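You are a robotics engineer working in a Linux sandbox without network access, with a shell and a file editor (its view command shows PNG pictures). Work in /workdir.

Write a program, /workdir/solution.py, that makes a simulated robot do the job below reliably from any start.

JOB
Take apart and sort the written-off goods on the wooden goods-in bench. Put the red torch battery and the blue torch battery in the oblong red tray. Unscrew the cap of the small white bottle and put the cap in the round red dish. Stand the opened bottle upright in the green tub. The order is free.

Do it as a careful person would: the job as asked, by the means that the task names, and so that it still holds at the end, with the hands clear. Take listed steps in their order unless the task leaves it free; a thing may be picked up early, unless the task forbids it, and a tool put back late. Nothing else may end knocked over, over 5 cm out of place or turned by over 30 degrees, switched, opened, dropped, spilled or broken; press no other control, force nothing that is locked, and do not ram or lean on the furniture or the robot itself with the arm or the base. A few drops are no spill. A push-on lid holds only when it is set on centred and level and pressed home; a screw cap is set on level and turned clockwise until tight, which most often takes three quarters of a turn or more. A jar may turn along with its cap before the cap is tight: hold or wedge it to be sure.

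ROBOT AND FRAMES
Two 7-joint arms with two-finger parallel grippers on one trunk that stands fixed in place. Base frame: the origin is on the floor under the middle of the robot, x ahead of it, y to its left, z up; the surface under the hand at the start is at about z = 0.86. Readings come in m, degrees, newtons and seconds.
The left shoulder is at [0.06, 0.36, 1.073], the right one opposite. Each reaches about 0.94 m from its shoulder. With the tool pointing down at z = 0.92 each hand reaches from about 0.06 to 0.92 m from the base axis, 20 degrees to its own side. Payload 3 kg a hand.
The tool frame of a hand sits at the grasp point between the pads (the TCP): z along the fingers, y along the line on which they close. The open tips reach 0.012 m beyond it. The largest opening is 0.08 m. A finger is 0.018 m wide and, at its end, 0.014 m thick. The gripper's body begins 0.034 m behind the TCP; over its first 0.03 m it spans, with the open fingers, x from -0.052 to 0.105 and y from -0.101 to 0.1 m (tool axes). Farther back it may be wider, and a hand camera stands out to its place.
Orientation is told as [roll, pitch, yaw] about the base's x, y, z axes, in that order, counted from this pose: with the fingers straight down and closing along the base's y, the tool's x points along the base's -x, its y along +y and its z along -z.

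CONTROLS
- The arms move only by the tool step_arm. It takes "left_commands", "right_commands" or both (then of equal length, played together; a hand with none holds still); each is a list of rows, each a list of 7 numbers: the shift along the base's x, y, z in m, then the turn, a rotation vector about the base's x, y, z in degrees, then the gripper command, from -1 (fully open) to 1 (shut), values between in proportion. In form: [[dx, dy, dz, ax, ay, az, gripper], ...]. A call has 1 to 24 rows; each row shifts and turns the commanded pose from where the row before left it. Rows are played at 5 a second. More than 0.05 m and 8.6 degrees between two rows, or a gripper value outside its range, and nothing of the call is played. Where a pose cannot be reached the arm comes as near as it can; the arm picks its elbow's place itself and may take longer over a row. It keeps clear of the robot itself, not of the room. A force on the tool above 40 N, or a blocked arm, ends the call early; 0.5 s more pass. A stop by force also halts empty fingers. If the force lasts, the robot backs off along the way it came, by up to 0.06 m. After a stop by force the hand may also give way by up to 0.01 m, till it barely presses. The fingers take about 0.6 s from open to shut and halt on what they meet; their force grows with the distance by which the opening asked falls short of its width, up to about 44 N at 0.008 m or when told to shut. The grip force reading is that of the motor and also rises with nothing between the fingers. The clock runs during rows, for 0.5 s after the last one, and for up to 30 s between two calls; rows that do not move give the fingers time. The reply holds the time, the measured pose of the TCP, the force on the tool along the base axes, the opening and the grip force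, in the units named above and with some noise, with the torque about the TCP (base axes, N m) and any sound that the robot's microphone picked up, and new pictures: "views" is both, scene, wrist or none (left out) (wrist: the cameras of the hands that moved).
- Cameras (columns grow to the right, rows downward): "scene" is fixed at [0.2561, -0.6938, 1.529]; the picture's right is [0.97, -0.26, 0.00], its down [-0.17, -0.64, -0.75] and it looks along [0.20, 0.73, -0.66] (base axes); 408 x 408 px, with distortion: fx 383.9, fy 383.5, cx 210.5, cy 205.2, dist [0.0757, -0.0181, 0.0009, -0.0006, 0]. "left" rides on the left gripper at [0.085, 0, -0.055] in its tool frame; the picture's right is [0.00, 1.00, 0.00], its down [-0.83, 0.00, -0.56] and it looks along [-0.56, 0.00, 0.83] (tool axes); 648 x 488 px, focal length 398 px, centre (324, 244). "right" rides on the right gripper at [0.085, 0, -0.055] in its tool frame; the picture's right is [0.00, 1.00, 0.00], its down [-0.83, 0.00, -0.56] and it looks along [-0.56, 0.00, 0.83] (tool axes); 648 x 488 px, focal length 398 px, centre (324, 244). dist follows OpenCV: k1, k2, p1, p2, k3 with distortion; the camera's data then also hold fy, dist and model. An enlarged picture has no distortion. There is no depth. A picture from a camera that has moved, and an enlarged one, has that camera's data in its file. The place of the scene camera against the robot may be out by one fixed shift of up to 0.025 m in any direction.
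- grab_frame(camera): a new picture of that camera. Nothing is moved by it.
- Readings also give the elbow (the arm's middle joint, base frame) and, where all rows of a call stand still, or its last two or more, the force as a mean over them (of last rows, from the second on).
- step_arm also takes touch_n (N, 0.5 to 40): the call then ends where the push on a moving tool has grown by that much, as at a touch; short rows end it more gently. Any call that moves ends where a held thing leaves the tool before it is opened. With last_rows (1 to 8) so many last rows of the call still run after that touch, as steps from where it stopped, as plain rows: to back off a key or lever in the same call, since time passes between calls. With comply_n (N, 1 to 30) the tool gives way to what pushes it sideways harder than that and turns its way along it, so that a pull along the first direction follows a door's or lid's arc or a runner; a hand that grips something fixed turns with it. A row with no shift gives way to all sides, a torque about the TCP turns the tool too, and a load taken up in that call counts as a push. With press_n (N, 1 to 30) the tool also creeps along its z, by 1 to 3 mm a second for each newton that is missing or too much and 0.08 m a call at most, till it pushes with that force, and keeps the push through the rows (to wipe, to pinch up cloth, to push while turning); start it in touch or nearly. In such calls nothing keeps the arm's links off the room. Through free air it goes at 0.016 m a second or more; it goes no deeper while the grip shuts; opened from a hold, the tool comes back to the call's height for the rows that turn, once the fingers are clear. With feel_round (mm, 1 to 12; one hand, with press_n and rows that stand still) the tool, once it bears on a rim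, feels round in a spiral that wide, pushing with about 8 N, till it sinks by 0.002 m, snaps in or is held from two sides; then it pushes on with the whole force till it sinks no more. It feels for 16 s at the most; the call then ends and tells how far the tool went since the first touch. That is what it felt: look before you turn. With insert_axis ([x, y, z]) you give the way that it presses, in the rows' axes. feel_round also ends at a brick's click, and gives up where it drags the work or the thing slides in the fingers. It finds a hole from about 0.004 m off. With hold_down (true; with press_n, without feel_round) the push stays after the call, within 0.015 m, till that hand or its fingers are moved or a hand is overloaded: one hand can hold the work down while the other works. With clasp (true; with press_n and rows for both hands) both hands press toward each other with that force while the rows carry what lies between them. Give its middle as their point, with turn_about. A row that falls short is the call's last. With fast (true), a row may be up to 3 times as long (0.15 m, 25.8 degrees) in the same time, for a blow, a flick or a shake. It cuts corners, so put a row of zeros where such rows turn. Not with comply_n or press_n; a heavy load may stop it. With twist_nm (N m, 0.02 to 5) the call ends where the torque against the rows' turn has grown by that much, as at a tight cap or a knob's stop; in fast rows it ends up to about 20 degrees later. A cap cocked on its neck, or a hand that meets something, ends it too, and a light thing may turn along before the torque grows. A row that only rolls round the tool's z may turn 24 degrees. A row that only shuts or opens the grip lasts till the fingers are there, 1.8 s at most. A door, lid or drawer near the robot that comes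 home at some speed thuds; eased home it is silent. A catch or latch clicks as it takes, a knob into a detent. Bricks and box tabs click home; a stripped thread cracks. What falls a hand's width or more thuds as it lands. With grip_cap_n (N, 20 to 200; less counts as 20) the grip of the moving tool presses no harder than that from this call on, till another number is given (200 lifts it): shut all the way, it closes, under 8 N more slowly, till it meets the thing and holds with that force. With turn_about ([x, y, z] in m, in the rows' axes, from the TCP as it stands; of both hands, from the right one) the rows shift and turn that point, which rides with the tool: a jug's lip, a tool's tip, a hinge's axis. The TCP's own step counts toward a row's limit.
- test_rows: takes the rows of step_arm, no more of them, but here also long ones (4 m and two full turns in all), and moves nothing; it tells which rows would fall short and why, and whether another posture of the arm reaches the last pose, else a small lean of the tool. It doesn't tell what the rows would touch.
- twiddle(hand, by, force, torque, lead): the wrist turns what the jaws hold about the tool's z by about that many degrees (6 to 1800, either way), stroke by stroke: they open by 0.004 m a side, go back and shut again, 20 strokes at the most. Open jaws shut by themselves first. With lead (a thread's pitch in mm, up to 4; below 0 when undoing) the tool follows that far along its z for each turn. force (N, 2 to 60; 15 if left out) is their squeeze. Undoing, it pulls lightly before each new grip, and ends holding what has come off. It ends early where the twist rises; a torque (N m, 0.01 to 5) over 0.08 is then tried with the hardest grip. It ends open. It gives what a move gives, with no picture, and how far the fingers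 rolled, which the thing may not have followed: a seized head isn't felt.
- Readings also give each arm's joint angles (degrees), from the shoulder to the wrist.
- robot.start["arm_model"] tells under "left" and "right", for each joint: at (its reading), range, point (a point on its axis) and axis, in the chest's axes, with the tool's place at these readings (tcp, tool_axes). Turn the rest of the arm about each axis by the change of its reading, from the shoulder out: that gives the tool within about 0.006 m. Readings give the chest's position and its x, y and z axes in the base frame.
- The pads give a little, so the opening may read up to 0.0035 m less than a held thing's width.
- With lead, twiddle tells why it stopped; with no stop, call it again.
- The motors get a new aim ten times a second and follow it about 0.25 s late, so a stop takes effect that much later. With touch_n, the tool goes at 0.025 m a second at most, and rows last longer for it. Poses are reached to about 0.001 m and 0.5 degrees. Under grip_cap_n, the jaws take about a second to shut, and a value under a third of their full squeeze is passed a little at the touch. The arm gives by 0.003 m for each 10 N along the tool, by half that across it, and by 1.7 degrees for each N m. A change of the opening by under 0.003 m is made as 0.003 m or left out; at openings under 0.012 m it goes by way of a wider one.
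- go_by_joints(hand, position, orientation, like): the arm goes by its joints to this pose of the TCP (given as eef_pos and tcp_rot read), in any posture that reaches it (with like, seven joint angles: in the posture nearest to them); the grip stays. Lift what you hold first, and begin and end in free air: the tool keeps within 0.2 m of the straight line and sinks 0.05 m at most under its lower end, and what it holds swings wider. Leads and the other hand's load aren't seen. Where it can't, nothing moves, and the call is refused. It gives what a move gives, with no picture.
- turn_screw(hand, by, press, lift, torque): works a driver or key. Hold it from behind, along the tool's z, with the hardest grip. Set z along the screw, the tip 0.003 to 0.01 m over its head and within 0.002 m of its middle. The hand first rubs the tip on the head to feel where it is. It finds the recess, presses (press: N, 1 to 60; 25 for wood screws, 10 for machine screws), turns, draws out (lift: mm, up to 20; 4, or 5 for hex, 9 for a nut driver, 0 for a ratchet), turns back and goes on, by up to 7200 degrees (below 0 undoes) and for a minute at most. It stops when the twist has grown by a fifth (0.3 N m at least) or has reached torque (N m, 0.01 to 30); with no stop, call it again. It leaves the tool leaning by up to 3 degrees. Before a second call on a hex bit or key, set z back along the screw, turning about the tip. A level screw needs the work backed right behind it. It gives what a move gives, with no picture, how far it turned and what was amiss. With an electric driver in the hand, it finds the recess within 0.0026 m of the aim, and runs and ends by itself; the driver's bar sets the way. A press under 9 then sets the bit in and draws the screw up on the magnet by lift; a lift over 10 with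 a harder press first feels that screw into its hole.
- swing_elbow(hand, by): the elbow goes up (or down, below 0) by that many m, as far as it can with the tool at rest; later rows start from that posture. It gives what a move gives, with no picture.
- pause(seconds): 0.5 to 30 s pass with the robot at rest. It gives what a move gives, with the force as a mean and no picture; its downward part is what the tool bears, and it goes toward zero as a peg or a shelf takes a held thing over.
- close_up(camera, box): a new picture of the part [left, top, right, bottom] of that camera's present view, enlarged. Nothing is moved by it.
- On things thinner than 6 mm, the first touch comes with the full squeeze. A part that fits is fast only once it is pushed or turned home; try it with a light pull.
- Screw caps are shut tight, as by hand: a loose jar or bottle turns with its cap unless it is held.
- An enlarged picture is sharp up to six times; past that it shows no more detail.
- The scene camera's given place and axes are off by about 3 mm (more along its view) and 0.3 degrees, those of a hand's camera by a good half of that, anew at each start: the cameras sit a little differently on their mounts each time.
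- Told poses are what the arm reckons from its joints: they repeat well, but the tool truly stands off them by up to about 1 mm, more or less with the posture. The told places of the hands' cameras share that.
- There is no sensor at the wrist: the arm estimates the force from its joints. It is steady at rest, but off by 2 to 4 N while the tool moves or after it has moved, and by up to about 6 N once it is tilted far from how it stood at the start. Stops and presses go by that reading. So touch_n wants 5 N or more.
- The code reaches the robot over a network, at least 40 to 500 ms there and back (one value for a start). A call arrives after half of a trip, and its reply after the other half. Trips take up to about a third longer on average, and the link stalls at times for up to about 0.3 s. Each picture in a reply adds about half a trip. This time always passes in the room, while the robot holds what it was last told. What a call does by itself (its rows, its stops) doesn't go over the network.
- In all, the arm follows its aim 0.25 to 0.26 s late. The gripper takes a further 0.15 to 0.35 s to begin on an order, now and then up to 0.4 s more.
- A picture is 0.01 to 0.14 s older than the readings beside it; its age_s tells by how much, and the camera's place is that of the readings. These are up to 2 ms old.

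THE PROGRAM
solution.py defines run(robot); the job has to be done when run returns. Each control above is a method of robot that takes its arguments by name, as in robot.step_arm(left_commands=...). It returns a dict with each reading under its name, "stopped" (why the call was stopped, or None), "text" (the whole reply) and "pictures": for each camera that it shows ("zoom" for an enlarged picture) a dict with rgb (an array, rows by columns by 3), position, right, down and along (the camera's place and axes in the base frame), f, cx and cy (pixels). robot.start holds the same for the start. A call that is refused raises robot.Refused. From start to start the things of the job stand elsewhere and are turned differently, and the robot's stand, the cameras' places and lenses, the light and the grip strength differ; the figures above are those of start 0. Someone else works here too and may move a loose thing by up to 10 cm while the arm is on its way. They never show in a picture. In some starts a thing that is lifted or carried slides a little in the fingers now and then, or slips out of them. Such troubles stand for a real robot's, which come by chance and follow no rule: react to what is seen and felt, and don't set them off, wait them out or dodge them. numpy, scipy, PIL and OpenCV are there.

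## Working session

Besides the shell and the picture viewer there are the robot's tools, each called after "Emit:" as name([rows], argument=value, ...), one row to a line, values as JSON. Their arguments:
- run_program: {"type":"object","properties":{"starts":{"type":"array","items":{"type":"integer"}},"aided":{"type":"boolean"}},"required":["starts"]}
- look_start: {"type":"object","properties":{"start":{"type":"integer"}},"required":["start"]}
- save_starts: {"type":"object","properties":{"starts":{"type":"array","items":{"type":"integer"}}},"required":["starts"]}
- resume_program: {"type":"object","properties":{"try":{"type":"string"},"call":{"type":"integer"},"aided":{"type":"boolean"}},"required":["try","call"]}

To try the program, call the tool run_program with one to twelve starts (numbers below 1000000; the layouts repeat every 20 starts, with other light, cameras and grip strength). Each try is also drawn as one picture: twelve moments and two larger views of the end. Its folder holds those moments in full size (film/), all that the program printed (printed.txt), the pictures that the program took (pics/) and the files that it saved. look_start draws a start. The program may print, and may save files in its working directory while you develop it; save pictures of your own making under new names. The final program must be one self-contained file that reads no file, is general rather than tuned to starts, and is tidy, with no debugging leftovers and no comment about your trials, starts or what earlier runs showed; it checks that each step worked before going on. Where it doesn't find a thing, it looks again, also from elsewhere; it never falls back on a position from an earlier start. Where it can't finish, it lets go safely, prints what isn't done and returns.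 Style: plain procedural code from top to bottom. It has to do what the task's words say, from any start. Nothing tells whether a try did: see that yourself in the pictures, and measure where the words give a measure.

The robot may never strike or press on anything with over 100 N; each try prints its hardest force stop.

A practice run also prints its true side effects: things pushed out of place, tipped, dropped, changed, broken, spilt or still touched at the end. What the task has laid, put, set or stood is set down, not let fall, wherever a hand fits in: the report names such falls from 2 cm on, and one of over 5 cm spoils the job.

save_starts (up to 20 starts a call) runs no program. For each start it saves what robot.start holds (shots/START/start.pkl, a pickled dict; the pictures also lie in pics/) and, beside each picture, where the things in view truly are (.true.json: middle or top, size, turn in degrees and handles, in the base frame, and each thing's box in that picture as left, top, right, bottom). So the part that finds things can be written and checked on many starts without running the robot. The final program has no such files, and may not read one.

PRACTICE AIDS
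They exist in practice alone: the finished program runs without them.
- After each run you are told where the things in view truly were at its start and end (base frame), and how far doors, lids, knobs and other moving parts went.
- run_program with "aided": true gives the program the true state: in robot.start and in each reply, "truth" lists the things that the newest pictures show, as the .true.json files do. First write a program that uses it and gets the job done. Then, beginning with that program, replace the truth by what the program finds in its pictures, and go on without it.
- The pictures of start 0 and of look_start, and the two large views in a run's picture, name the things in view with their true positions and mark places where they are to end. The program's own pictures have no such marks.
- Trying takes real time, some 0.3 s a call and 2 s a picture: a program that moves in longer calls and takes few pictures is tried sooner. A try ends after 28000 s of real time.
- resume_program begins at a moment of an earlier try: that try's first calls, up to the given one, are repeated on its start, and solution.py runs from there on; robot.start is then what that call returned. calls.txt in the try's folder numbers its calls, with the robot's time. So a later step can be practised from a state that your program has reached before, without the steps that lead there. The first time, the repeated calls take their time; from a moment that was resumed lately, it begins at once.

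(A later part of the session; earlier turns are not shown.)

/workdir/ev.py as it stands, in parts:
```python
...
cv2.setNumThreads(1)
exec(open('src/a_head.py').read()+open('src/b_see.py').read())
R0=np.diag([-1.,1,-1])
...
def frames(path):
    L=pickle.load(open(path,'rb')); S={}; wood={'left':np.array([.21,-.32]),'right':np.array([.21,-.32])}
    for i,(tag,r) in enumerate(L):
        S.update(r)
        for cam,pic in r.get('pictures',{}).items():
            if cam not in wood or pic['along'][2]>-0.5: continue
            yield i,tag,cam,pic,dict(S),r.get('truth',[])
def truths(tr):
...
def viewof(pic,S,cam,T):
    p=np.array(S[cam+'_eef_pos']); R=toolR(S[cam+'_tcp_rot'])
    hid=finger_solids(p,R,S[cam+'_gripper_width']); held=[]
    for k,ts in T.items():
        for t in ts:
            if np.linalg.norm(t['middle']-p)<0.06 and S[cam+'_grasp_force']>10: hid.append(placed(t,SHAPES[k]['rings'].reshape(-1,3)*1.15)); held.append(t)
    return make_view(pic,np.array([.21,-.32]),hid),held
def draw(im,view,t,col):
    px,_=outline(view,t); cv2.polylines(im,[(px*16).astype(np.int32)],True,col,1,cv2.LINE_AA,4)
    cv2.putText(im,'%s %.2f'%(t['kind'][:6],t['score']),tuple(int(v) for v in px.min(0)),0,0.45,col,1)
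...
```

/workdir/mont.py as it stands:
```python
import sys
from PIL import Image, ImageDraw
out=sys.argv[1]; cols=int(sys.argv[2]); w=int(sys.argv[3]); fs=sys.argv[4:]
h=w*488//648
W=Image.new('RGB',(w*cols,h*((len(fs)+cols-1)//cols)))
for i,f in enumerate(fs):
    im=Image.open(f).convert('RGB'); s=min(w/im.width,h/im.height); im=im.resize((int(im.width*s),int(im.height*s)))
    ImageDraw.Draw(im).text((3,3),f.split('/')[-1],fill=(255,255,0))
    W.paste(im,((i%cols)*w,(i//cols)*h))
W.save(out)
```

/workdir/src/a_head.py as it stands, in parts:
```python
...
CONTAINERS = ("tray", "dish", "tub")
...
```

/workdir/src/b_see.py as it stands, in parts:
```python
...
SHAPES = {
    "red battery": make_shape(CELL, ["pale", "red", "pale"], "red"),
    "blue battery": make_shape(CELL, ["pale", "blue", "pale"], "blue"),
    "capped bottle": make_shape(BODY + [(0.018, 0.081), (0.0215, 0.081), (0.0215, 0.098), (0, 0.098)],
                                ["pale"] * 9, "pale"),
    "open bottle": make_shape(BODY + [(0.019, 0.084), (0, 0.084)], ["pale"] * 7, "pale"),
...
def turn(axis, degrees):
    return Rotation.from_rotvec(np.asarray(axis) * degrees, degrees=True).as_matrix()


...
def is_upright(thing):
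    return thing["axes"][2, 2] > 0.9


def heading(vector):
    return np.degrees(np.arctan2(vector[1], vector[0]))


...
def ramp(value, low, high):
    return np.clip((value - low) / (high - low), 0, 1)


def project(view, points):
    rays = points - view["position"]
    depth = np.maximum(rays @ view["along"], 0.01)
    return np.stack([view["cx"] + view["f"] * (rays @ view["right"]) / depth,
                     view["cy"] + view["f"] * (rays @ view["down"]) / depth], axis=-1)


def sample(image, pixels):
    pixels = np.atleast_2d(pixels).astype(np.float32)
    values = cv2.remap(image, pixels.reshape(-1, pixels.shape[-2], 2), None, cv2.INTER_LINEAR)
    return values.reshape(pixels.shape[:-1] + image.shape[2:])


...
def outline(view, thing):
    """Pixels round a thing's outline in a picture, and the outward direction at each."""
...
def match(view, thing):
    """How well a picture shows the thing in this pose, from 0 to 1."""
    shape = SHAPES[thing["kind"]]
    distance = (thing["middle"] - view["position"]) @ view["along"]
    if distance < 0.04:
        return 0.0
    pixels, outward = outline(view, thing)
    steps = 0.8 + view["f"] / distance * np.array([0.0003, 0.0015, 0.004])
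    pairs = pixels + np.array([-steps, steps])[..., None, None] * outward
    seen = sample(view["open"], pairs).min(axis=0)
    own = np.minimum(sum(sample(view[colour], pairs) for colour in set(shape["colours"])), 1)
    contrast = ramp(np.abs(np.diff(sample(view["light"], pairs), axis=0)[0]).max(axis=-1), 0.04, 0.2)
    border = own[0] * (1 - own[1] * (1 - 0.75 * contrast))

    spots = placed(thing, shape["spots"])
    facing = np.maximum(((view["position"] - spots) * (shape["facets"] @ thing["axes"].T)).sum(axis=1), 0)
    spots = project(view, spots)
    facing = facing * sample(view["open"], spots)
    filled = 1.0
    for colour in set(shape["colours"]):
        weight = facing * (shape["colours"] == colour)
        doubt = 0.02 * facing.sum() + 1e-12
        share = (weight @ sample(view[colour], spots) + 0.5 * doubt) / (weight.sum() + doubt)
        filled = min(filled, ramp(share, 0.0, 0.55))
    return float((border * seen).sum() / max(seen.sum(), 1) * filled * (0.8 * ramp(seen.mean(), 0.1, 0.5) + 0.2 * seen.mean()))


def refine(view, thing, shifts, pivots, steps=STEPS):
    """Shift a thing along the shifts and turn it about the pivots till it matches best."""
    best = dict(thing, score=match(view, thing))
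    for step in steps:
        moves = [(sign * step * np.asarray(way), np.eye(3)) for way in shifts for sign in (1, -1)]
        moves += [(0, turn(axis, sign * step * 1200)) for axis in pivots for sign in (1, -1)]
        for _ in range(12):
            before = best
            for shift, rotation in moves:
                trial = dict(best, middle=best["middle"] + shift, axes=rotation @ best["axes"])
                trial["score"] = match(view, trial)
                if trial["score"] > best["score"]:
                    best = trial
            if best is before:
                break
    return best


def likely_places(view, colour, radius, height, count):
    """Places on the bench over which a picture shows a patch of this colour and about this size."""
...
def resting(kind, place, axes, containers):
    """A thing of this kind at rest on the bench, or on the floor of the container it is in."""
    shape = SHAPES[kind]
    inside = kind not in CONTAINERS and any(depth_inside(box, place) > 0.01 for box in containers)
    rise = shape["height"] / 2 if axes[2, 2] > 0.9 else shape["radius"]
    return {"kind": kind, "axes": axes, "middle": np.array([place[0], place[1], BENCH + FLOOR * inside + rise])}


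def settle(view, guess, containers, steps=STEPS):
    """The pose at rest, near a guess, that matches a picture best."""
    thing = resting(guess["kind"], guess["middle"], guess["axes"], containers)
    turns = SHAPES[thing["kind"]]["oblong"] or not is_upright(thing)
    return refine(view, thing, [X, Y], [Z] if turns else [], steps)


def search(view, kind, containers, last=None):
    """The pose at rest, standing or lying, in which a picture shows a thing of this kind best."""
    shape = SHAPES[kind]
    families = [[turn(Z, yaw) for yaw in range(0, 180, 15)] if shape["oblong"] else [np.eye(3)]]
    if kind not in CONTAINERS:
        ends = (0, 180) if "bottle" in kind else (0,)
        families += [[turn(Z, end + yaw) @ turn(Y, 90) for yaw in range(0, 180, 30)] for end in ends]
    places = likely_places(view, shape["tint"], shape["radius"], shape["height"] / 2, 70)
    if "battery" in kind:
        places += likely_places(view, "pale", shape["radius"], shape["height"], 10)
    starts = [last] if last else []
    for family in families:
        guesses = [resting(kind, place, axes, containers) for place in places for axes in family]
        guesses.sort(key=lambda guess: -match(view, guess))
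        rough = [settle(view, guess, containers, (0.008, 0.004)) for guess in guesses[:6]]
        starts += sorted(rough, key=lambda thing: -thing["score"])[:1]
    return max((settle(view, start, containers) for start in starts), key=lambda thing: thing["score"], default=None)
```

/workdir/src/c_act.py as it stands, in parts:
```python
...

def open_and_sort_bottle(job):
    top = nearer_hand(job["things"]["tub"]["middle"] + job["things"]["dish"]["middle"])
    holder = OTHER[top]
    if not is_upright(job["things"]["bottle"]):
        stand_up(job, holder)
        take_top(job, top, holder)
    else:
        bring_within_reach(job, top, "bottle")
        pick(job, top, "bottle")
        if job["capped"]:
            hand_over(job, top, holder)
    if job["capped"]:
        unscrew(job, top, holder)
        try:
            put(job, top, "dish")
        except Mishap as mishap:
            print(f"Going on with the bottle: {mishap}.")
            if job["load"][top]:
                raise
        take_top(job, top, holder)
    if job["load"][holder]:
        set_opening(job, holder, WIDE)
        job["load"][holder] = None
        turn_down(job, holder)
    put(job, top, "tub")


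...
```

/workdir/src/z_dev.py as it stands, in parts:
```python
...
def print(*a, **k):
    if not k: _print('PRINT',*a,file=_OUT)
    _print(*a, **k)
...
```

```bash
cd /workdir && sed -e 's/ q \[[^]]*\]//' -e 's/  */ /g' -e 's/open_and_sort_bottle/oasb/' runs/005_start6/dev.txt | sed -n '/^886 /,/^897 /p' | cut -c1-170; python3 - <<'E'
import pickle,numpy as np
from PIL import Image
L=pickle.load(open('/workdir/runs/005_start6/log.pkl','rb'))
k=0
for i in list(range(862,905))+list(range(1293,1330)):
    tag,r=L[i]
    for c,p in r.get('pictures',{}).items():
        if c=='left' and k<6 and (i>866): Image.fromarray(p['rgb']).save(f'/workdir/v/t{k}.png'); print(k,i,tag); k+=1
E
python3 mont.py v/m.png 3 420 v/t0.png v/t1.png v/t2.png v/t3.png v/t4.png v/t5.png
```

```text
886 1269.8 clear_hands>put>lower L [0.5293, 0.0286, 0.8936] yaw -45 F [3.1, -0.4, -2.7] w 0.0485 
887 1272.4 clear_hands>put>lower L [0.5296, 0.0284, 0.8843] yaw -45 F [2.9, -0.1, -1.1] w 0.0485 STOP stopped in row 9 (left hand): the force on the tool changed by as mu
889 1274.8 clear_hands>put>let_go L [0.5295, 0.0285, 0.884] yaw -45 F [2.0, -0.3, -3.8] w 0.0665 
890 1276.2 clear_hands>put>let_go L [0.5293, 0.0287, 0.9245] yaw -45 F [4.3, 1.5, -6.3] w 0.0665 
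891 1277.5 clear_hands>put>let_go L [0.5288, 0.0287, 1.0237] yaw -45 F [1.0, -1.4, -2.6] w 0.0795 
 note bottle False
894 1281.3 put>look_for>travel L [0.5027, 0.0162, 1.1806] yaw 0 F [1.7, -1.4, -3.8] w 0.0795 
 note bottle False
897 1286.0 look_for>park>travel L [0.3797, 0.34, 1.2499] yaw 0 F [3.3, -1.4, -4.3] w 0.0795 
0 869 stand_up>pick>reach_for
1 893 clear_hands>put>look_for
2 896 clear_hands>put>look_for
3 899 clear_hands>put>look_for
4 904 put>look_for>survey
5 1300 survey
```

View /workdir/v/m.png

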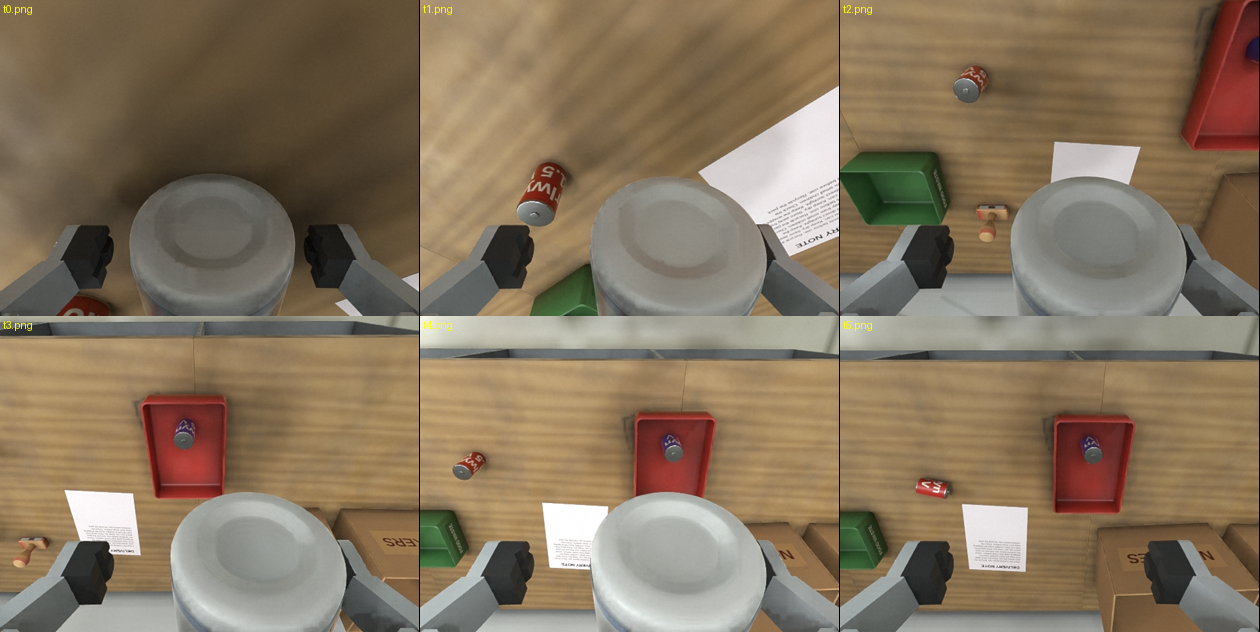

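```bash
cd /workdir && cat > mkset.py <<'E'
# collect frames with truth into a compact set
import pickle,glob,numpy as np,sys,random
exec(open('ev.py').read().split("if __name__")[0])
out=[]
for path in sys.argv[2:]:
    seen=[]; n=0
    for i,tag,cam,pic,S,tr in frames(path):
        if not tr: continue
        if '005_start4' in path and i>262 and cam=='right': continue
        if '005_start6' in path and ((cam=='right' and S['right_gripper_width']<0.0785 and S['right_gripper_width']>0.062 and i>200) or (cam=='left' and 888<i<960)): continue
        T=truths(tr)
        key=np.concatenate([pic['position'],np.array(pic['right'])*0.1,[S[cam+'_gripper_width']],[sum(t['middle'].sum() for ts in T.values() for t in ts)*0.2]])
        if any(np.linalg.norm(key-k)<0.025 for k in seen): continue
        seen.append(key); n+=1
        out.append(dict(run=path.split('/')[1],i=i,tag=tag,cam=cam,pic=pic,S={k:v for k,v in S.items() if k.startswith(('left','right'))},tr=tr))
    print(path,n)
pickle.dump(out,open(sys.argv[1],'wb'))
E
python3 mkset.py setA.pkl runs/004_start{1,3,6,12}/log.pkl runs/005_start{4,6}/log.pkl; python3 - <<'E'
import pickle,collections
F=pickle.load(open('/workdir/setA.pkl','rb')); print(collections.Counter(f['tag'].split('>')[-1] if '>' in f['tag'] else f['tag'] for f in F))
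E
```

```text
runs/004_start1/log.pkl 37
runs/004_start3/log.pkl 41
runs/004_start6/log.pkl 36
runs/004_start12/log.pkl 35
runs/005_start4/log.pkl 47
runs/005_start6/log.pkl 89
Counter({'look_for': 88, 'survey': 39, 'reach_for': 20, 'clear': 18, 'lower': 16, 'start': 12, 'lift': 12, 'hover b0': 10, 'over tray': 8, 'hover b1': 8, 'hover pill bottle': 8, 'set': 7, 'over dish': 7, 'over open': 7, 'down b0': 4, 'down b1': 4, 'down pill bottle': 4, 'unwind': 4, 'over tub': 4, 'cap off': 3, 'neck': 2})
```

```bash
cd /workdir && python3 - <<'E'
import re
s=open('src/b_see.py').read()
old=s[s.index('def search('):]
new='''def search(view, kind, containers, last=None):
    """The poses at rest, standing or lying, in which a picture shows a thing of this kind best."""
    shape = SHAPES[kind]
    families = [[turn(Z, yaw) for yaw in range(0, 180, 15)] if shape["oblong"] else [np.eye(3)]]
    if kind not in CONTAINERS:
        ends = (0, 180) if "bottle" in kind else (0,)
        families += [[turn(Z, end + yaw) @ turn(Y, 90) for yaw in range(0, 180, 30)] for end in ends]
    places = likely_places(view, shape["tint"], shape["radius"], shape["height"] / 2, 70)
    if "battery" in kind:
        places += likely_places(view, "pale", shape["radius"], shape["height"], 10)
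    starts = [dict(last, kind=kind)] if last else []
    for family in families:
        guesses = [resting(kind, place, axes, containers) for place in places for axes in family]
        guesses.sort(key=lambda guess: -match(view, guess))
        rough = [settle(view, guess, containers, (0.008, 0.004)) for guess in guesses[:6]]
        starts += sorted(rough, key=lambda thing: -thing["score"])[:1]
    return [settle(view, start, containers) for start in starts]
'''
s=s.replace(old,new)
old=s[s.index('    return float((border * seen)'):s.index('def refine')]
new='''    border, seen = (border * seen).sum(axis=0), seen.sum(axis=0)
    third = np.abs(np.arange(72) - np.arange(0, 72, 6)[:, None] + 36) % 72 < 24
    whole = border.sum() / max(seen.sum(), 1)
    weakest = ((third @ border + 12 * whole) / (third @ seen + 12)).min()
    shown = seen.mean() / len(steps)
    return float(np.sqrt(whole * weakest) * filled * (0.8 * ramp(shown, 0.1, 0.45) + 0.2 * shown))


'''
new=new.replace("np.abs(np.arange(72) - np.arange(0, 72, 6)[:, None] + 36) % 72 < 24","(np.arange(72) - np.arange(0, 72, 6)[:, None]) % 72 < 24")
s=s.replace(old,new)
open('src/b_see.py','w').write(s)
E
cat > bm.py <<'E'
import sys,pickle,os
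os.environ['OMP_NUM_THREADS']='1'; os.environ['OPENBLAS_NUM_THREADS']='1'
exec(open('ev.py').read().split("if __name__")[0])
from multiprocessing import Pool
F=[f for p in sys.argv[1].split(',') for f in pickle.load(open(p,'rb'))][::int(sys.argv[2])]
KINDS=sys.argv[3].split(',') if len(sys.argv)>3 else list(SHAPES)
def shown(view,t):
    if (t['middle']-view['position'])@view['along']<0.04: return 0
    px,_=outline(view,t); return float(sample(view['open'],px).mean())
def one(k):
    f=F[k]; T=truths(f['tr']); view,held=viewof(f['pic'],f['S'],f['cam'],T); res=[]
    C=[T[c][0] for c in CONTAINERS if c in T]
    for kind in KINDS:
        ts=[t for t in T.get(kind,[]) if t['middle'][2]<0.92 and not any(t is h for h in held)]
        other=[t for t in T.get({'open bottle':'capped bottle','capped bottle':'open bottle'}.get(kind),[])]+[t for t in T.get(kind,[]) if t['middle'][2]>=0.92]
        t0=time.time(); cs=search(view,kind,C); dt=time.time()-t0
        for c in cs:
            e=min([np.linalg.norm((c['middle']-t['middle'])[:2])+(is_upright(c)!=is_upright(t)) for t in ts],default=9)
            c['e']=e; c['twin']=any(np.linalg.norm((c['middle']-t['middle'])[:2])<0.03 for t in other)
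        res.append(dict(k=k,kind=kind,cs=cs,vis=max([shown(view,t) for t in ts],default=0),dt=dt,n=len(ts)))
    return res
if __name__=='__main__':
    with Pool(2) as p: R=[r for rs in p.map(one,range(len(F)),1) for r in rs]
    pickle.dump((sys.argv[1],int(sys.argv[2]),R),open('bm.pkl','wb'))
    for kind in KINDS:
        tr=[];fa=[];es=[]
        for r in R:
            if r['kind']!=kind: continue
            good=[c for c in r['cs'] if c['e']<0.018]; bad=[c for c in r['cs'] if c['e']>=0.018 and not c['twin']]
            g=max([c['score'] for c in good],default=0)
            if r['vis']>0.7 and ('battery' not in kind or g>0.3): tr.append((round(g,2),r['k'])); es+= [max(good,key=lambda c:c['score'])['e']] if good else []
            b=max([c['score'] for c in bad],default=0)
            if b>g: fa.append((round(b,2),r['k']))
        tr.sort(); fa.sort(reverse=True)
        print(kind,'n',len(tr),'med %.2f'%np.median([t[0] for t in tr] or [0]),'e90 %.1f'%(1000*np.percentile(es or [0],90)),'t %.1f'%np.mean([r['dt'] for r in R if r['kind']==kind]),'\n   low',tr[:8],'\n   false',fa[:8])
E
cat > bv.py <<'E'
# draw benchmark frames: bv.py kind:k ...
import sys,pickle
exec(open('ev.py').read().split("if __name__")[0])
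ps,st,R=pickle.load(open('bm.pkl','rb')); F=[f for p in ps.split(',') for f in pickle.load(open(p,'rb'))][::st]; ims=[]
for a in sys.argv[1:]:
    kind,k=a.split(':'); k=int(k); f=F[k]; T=truths(f['tr']); view,held=viewof(f['pic'],f['S'],f['cam'],T)
    im=(f['pic']['rgb']*(0.6+0.4*view['open'][...,None])).astype(np.uint8)
    r=[r for r in R if r['k']==k and r['kind'].startswith(kind)][0]
    c=max(r['cs'],key=lambda c:c['score'],default=None)
    if c: draw(im,view,c,(0,255,255) if c['e']<0.018 else (255,255,0))
    cv2.putText(im,a+' '+f['run'][4:]+' '+f['tag'][-14:],(4,16),0,0.55,(255,255,255),1); ims.append(im)
while len(ims)%4: ims.append(ims[0]*0)
W=np.vstack([np.hstack(ims[i:i+4]) for i in range(0,len(ims),4)])
cv2.imwrite('v/m.png',cv2.resize(W,None,fx=.6,fy=.6,interpolation=cv2.INTER_AREA)[...,::-1])
E
time timeout 570 python3 bm.py setA.pkl 3
```

```text
red battery n 34 med 0.73 e90 5.2 t 0.3 
   low [(0.32, 6), (0.35, 19), (0.35, 68), (0.36, 31), (0.37, 83), (0.5, 82), (0.52, 14), (0.6, 61)] 
   false [(0.69, 39), (0.62, 47), (0.62, 5), (0.61, 25), (0.59, 18), (0.57, 43), (0.56, 77), (0.54, 83)]
blue battery n 26 med 0.79 e90 4.6 t 0.2 
   low [(0.47, 62), (0.48, 82), (0.62, 28), (0.65, 83), (0.67, 12), (0.67, 17), (0.69, 78), (0.71, 61)] 
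   false [(0.6, 14), (0.18, 50), (0.16, 45), (0.12, 52), (0.11, 24), (0.1, 72), (0.1, 55), (0.09, 71)]
capped bottle n 13 med 0.94 e90 6.1 t 0.6 
   low [(0, 36), (0.6, 35), (0.76, 39), (0.84, 20), (0.86, 7), (0.92, 27), (0.94, 26), (0.94, 44)] 
   false [(0.78, 66), (0.63, 60), (0.55, 68), (0.54, 21), (0.52, 91), (0.5, 80), (0.49, 50), (0.49, 8)]
open bottle n 7 med 0.65 e90 9.0 t 0.6 
   low [(0.53, 75), (0.54, 76), (0.59, 11), (0.65, 66), (0.72, 80), (0.75, 49), (0.93, 81)] 
   false [(0.88, 49), (0.73, 60), (0.58, 90), (0.57, 92), (0.57, 8), (0.56, 89), (0.56, 39), (0.55, 65)]
cap n 3 med 0.81 e90 1.9 t 0.2 
   low [(0, 10), (0.81, 49), (0.87, 47)] 
   false [(0.86, 49), (0.77, 61), (0.69, 78), (0.67, 66), (0.67, 27), (0.66, 33), (0.64, 83), (0.64, 6)]
dish n 10 med 0.85 e90 4.6 t 0.0 
   low [(0.74, 57), (0.82, 27), (0.83, 26), (0.83, 73), (0.84, 1), (0.86, 38), (0.86, 39), (0.86, 49)] 
   false [(0.5, 51), (0.49, 54), (0.48, 70), (0.47, 86), (0.47, 3), (0.44, 41), (0.41, 93), (0.4, 80)]
tray n 10 med 0.89 e90 4.8 t 0.1 
   low [(0, 29), (0.82, 52), (0.84, 12), (0.87, 59), (0.89, 30), (0.89, 66), (0.89, 82), (0.89, 83)] 
   false [(0.77, 43), (0.74, 5), (0.64, 77), (0.58, 3), (0.57, 41), (0.45, 54), (0.45, 29), (0.41, 27)]
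tub n 13 med 0.85 e90 4.1 t 0.1 
   low [(0, 11), (0.62, 23), (0.81, 35), (0.83, 21), (0.83, 48), (0.84, 24), (0.85, 36), (0.86, 8)] 
   false [(0.92, 49), (0.92, 39), (0.91, 1), (0.89, 27), (0.52, 10), (0.44, 66), (0.4, 11), (0.3, 44)]
real	1m44.131s
user	3m23.594s
sys	0m0.757s
```

```bash
cd /workdir && python3 bv.py red:6 red:31 red:83 red:39 red:47 red:5 blue:62 blue:14 capped:36 capped:66 capped:60 open:75 open:11 open:49 cap:10 cap:61 tray:43 tray:29 tub:49 tub:11 && sed -i 's/r\[.kind.\].startswith(kind)/(r["kind"]==kind or r["kind"].startswith(kind+" "))/' bv.py && python3 bv.py red:6 red:31 red:83 red:39 red:47 red:5 blue:62 blue:14 capped:36 capped:66 capped:60 open:75 open:11 open:49 cap:10 cap:61 tray:43 tray:29 tub:49 tub:11
```

```text
(no output)
```

View /workdir/v/m.png

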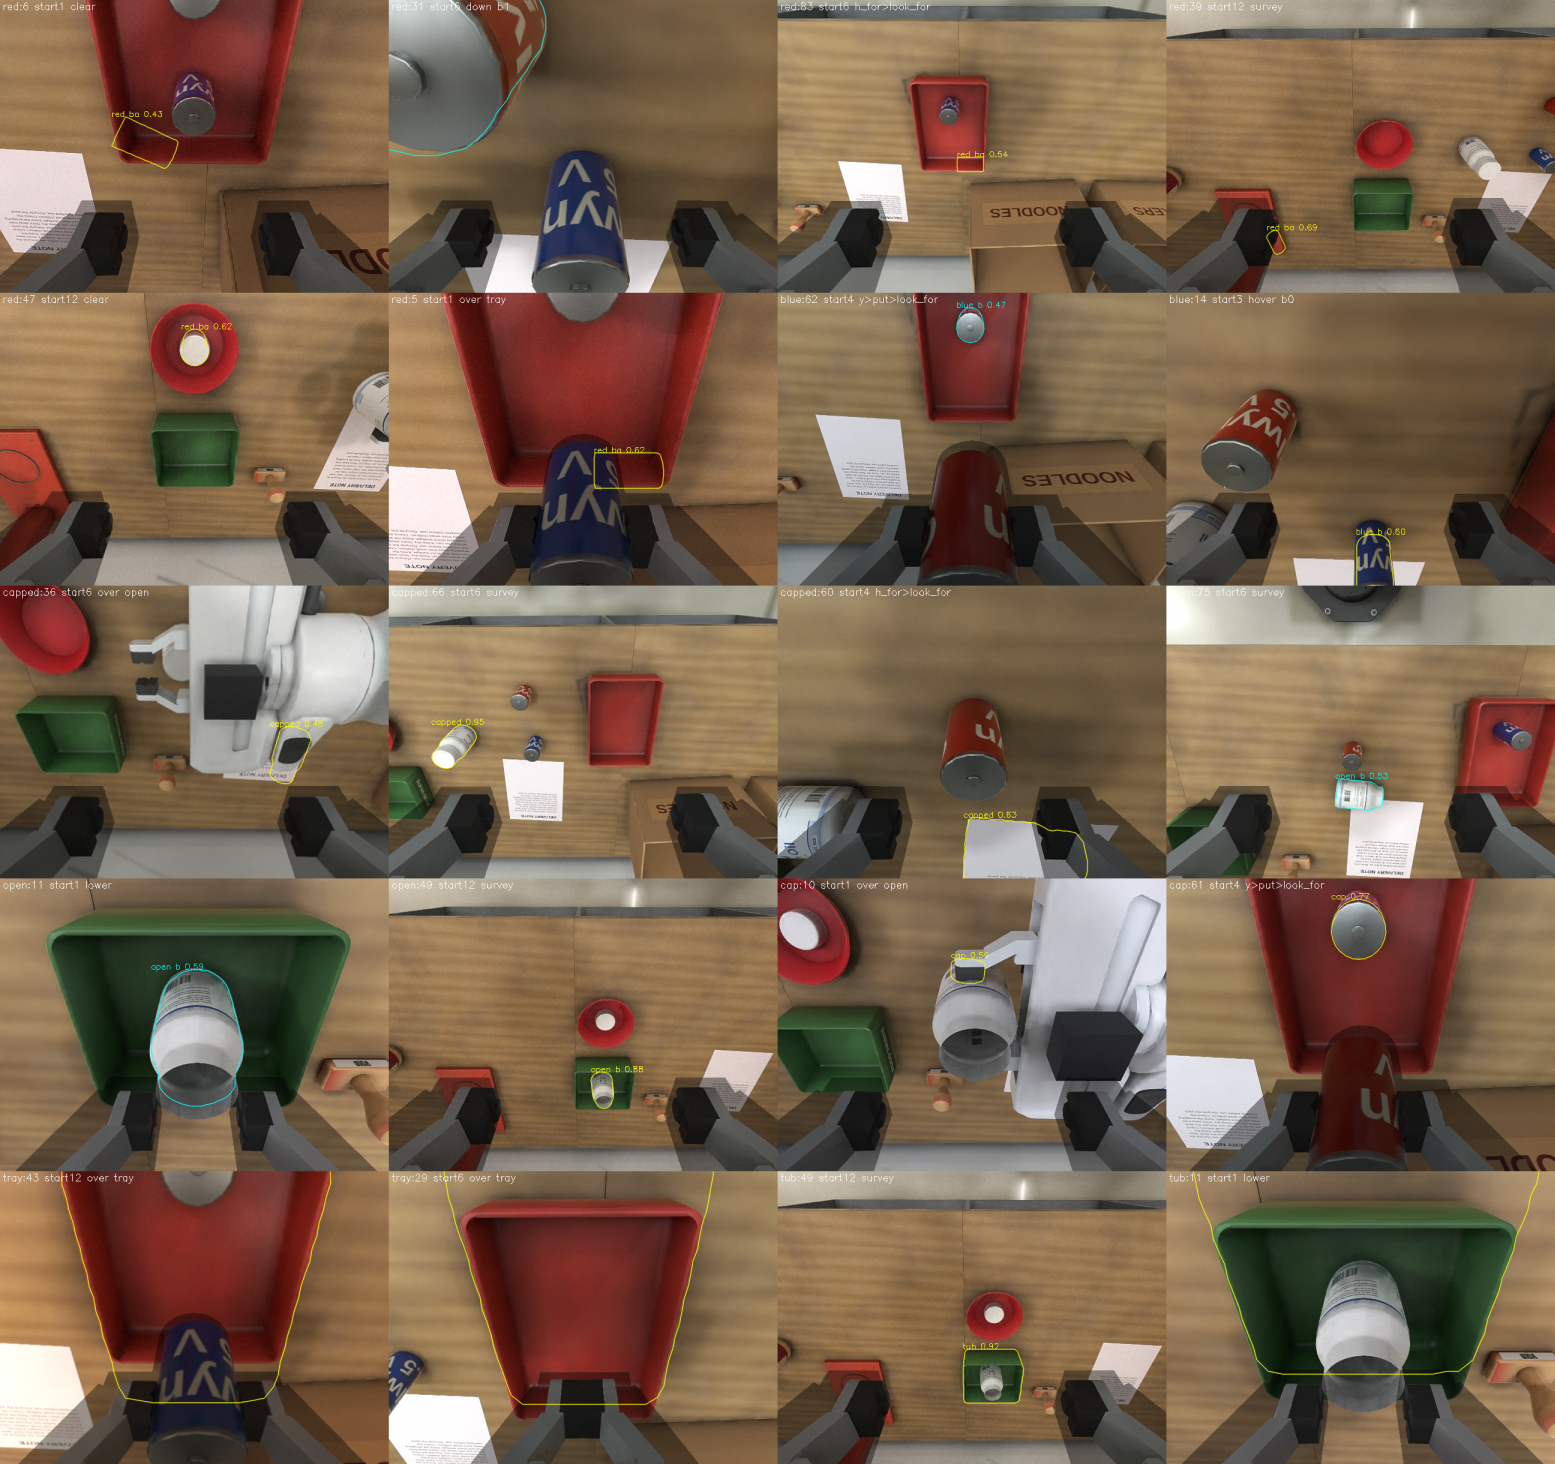

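```bash
cd /workdir && python3 - <<'E'
import pickle
exec(open('ev.py').read().split("if __name__")[0])
ps,st,R=pickle.load(open('bm.pkl','rb')); F=[f for p in ps.split(',') for f in pickle.load(open(p,'rb'))][::st]
for r in R:
    if r['kind']=='tub' and r['cs']:
        c=max(r['cs'],key=lambda c:c['score']); f=F[r['k']]; T=truths(f['tr'])
        if c['score']>0.8 and 'tub' in T: print(r['k'],f['tag'][-10:],f['pic']['position'],round(c['score'],2),((c['middle']-T['tub'][0]['middle'])*1000).round(),round(heading(c['axes'][:,0])),round(heading(T['tub'][0]['axes'][:,0])))
print([t for t in F[49]['tr'] if 'tub' in t['name']])
E
```

```text
0 start [ 0.4327 -0.314   1.1621] 0.88 [-0.  2.  0.] 90 -90
8 unwind [ 0.384  -0.1504  1.1869] 0.86 [-0.  2.  0.] 89 -90
21 unwind [ 0.3816 -0.1543  1.1767] 0.83 [ 3. -4.  0.] 89 -90
24 over tub [ 0.5353 -0.3501  1.1048] 0.84 [ 2. -3.  0.] 91 -90
25 clear [ 0.5346 -0.3507  1.1345] 0.86 [ 1. -3.  0.] 89 -90
26 start [ 0.4462 -0.1829  1.2285] 0.91 [-2. -1.  0.] 89 -90
34 lift [ 0.484  -0.0508  1.0946] 0.81 [-2.  1.  0.] 89 -90
35 lower [ 0.4696 -0.1065  1.1033] 0.81 [-1. -0.  0.] 89 -90
36 over open [ 0.4845 -0.0498  1.2233] 0.85 [-1.  0.  0.] 91 -90
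38 start [ 0.4535 -0.1345  1.2586] 0.92 [-3.  1.  0.] 90 -90
46 over dish [ 0.4647 -0.1499  1.1734] 0.84 [-2.  1.  0.] 91 -90
47 clear [ 0.4658 -0.1495  1.2239] 0.86 [-4.  1.  0.] 91 -90
48 over tub [ 0.6349 -0.1491  1.1034] 0.83 [0. 2. 0.] 89 -90
[{'name': 'food waste tub', 'top': [0.72, -0.15, 0.863], 'size': [0.11, 0.124], 'yaw': 180.0}]
```

```bash
cd /workdir && python3 - <<'E'
import pickle
exec(open('ev.py').read().split("if __name__")[0])
F=pickle.load(open('setA.pkl','rb')); ims=[]
for f in F:
    if f['tag'] in('over open','neck') and f['run'] in('004_start1','004_start12') or (f['run']=='005_start4' and f['i'] in (297,303)):
        b=[t for t in f['tr'] if t['name']=='pill bottle'][0]; c=np.array(b['centre']); print(f['run'],f['tag'],b,f['S'][f['cam']+'_eef_pos'])
        im=f['pic']['rgb'].copy(); v=f['pic']; s=3
        ax=Z if b['tilt']<30 else -Y
        p=project(v,c+ax*0.015); x0,y0=int(np.clip(p[0]-90,0,468)),int(np.clip(p[1]-90,0,308))
        im=cv2.resize(im[y0:y0+180,x0:x0+180],None,fx=s,fy=s,interpolation=cv2.INTER_CUBIC)
        a=np.linspace(0,2*np.pi,40); u=X; w=np.cross(ax,u)
        for h,r,col in((0.084,0.019,(255,255,0)),(0.096,0.019,(255,0,0)),(0,0.0235,(0,255,255))):
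            q=project(v,c+ax*(h-0.048)+r*(np.cos(a)[:,None]*u+np.sin(a)[:,None]*w))
            for x,y in (q-[x0,y0]+0.5)*s: cv2.circle(im,(int(x),int(y)),1,col,-1)
        ims.append(im)
ims=ims[:6]
while len(ims)<6: ims.append(ims[0]*0)
cv2.imwrite('v/m.png',np.vstack([np.hstack(ims[:3]),np.hstack(ims[3:])])[...,::-1])
E
```

```text
004_start1 over open {'name': 'pill bottle', 'centre': [0.47, -0.151, 1.033], 'size': [0.052, 0.052, 0.096], 'yaw': -180.0, 'tilt': 0, 'foot_top_z': [0.985, 1.081]} [0.4698, -0.1508, 1.1698]
004_start1 over open {'name': 'pill bottle', 'centre': [0.469, -0.151, 1.033], 'size': [0.052, 0.052, 0.096], 'yaw': -180.0, 'tilt': 0, 'foot_top_z': [0.985, 1.081]} [0.4703, -0.1507, 1.1114]
004_start1 neck {'name': 'pill bottle', 'centre': [0.47, -0.15, 1.03], 'size': [0.052, 0.052, 0.096], 'yaw': -180.0, 'tilt': 1, 'foot_top_z': [0.982, 1.078]} [0.4703, -0.1506, 1.0836]
004_start12 over open {'name': 'pill bottle', 'centre': [0.57, 0.049, 1.032], 'size': [0.052, 0.052, 0.096], 'yaw': 180.0, 'tilt': 0, 'foot_top_z': [0.984, 1.08]} [0.5701, 0.0502, 1.1711]
004_start12 over open {'name': 'pill bottle', 'centre': [0.57, 0.049, 1.032], 'size': [0.052, 0.052, 0.096], 'yaw': 180.0, 'tilt': 0, 'foot_top_z': [0.984, 1.08]} [0.5703, 0.0485, 1.1085]
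005_start4 pick>reach_for>look_for {'name': 'pill bottle', 'centre': [0.515, -0.115, 0.886], 'size': [0.052, 0.052, 0.096], 'yaw': 180.0, 'tilt': 90, 'foot_top_z': [0.854, 0.918]} [0.515, -0.0914, 0.9428]
```

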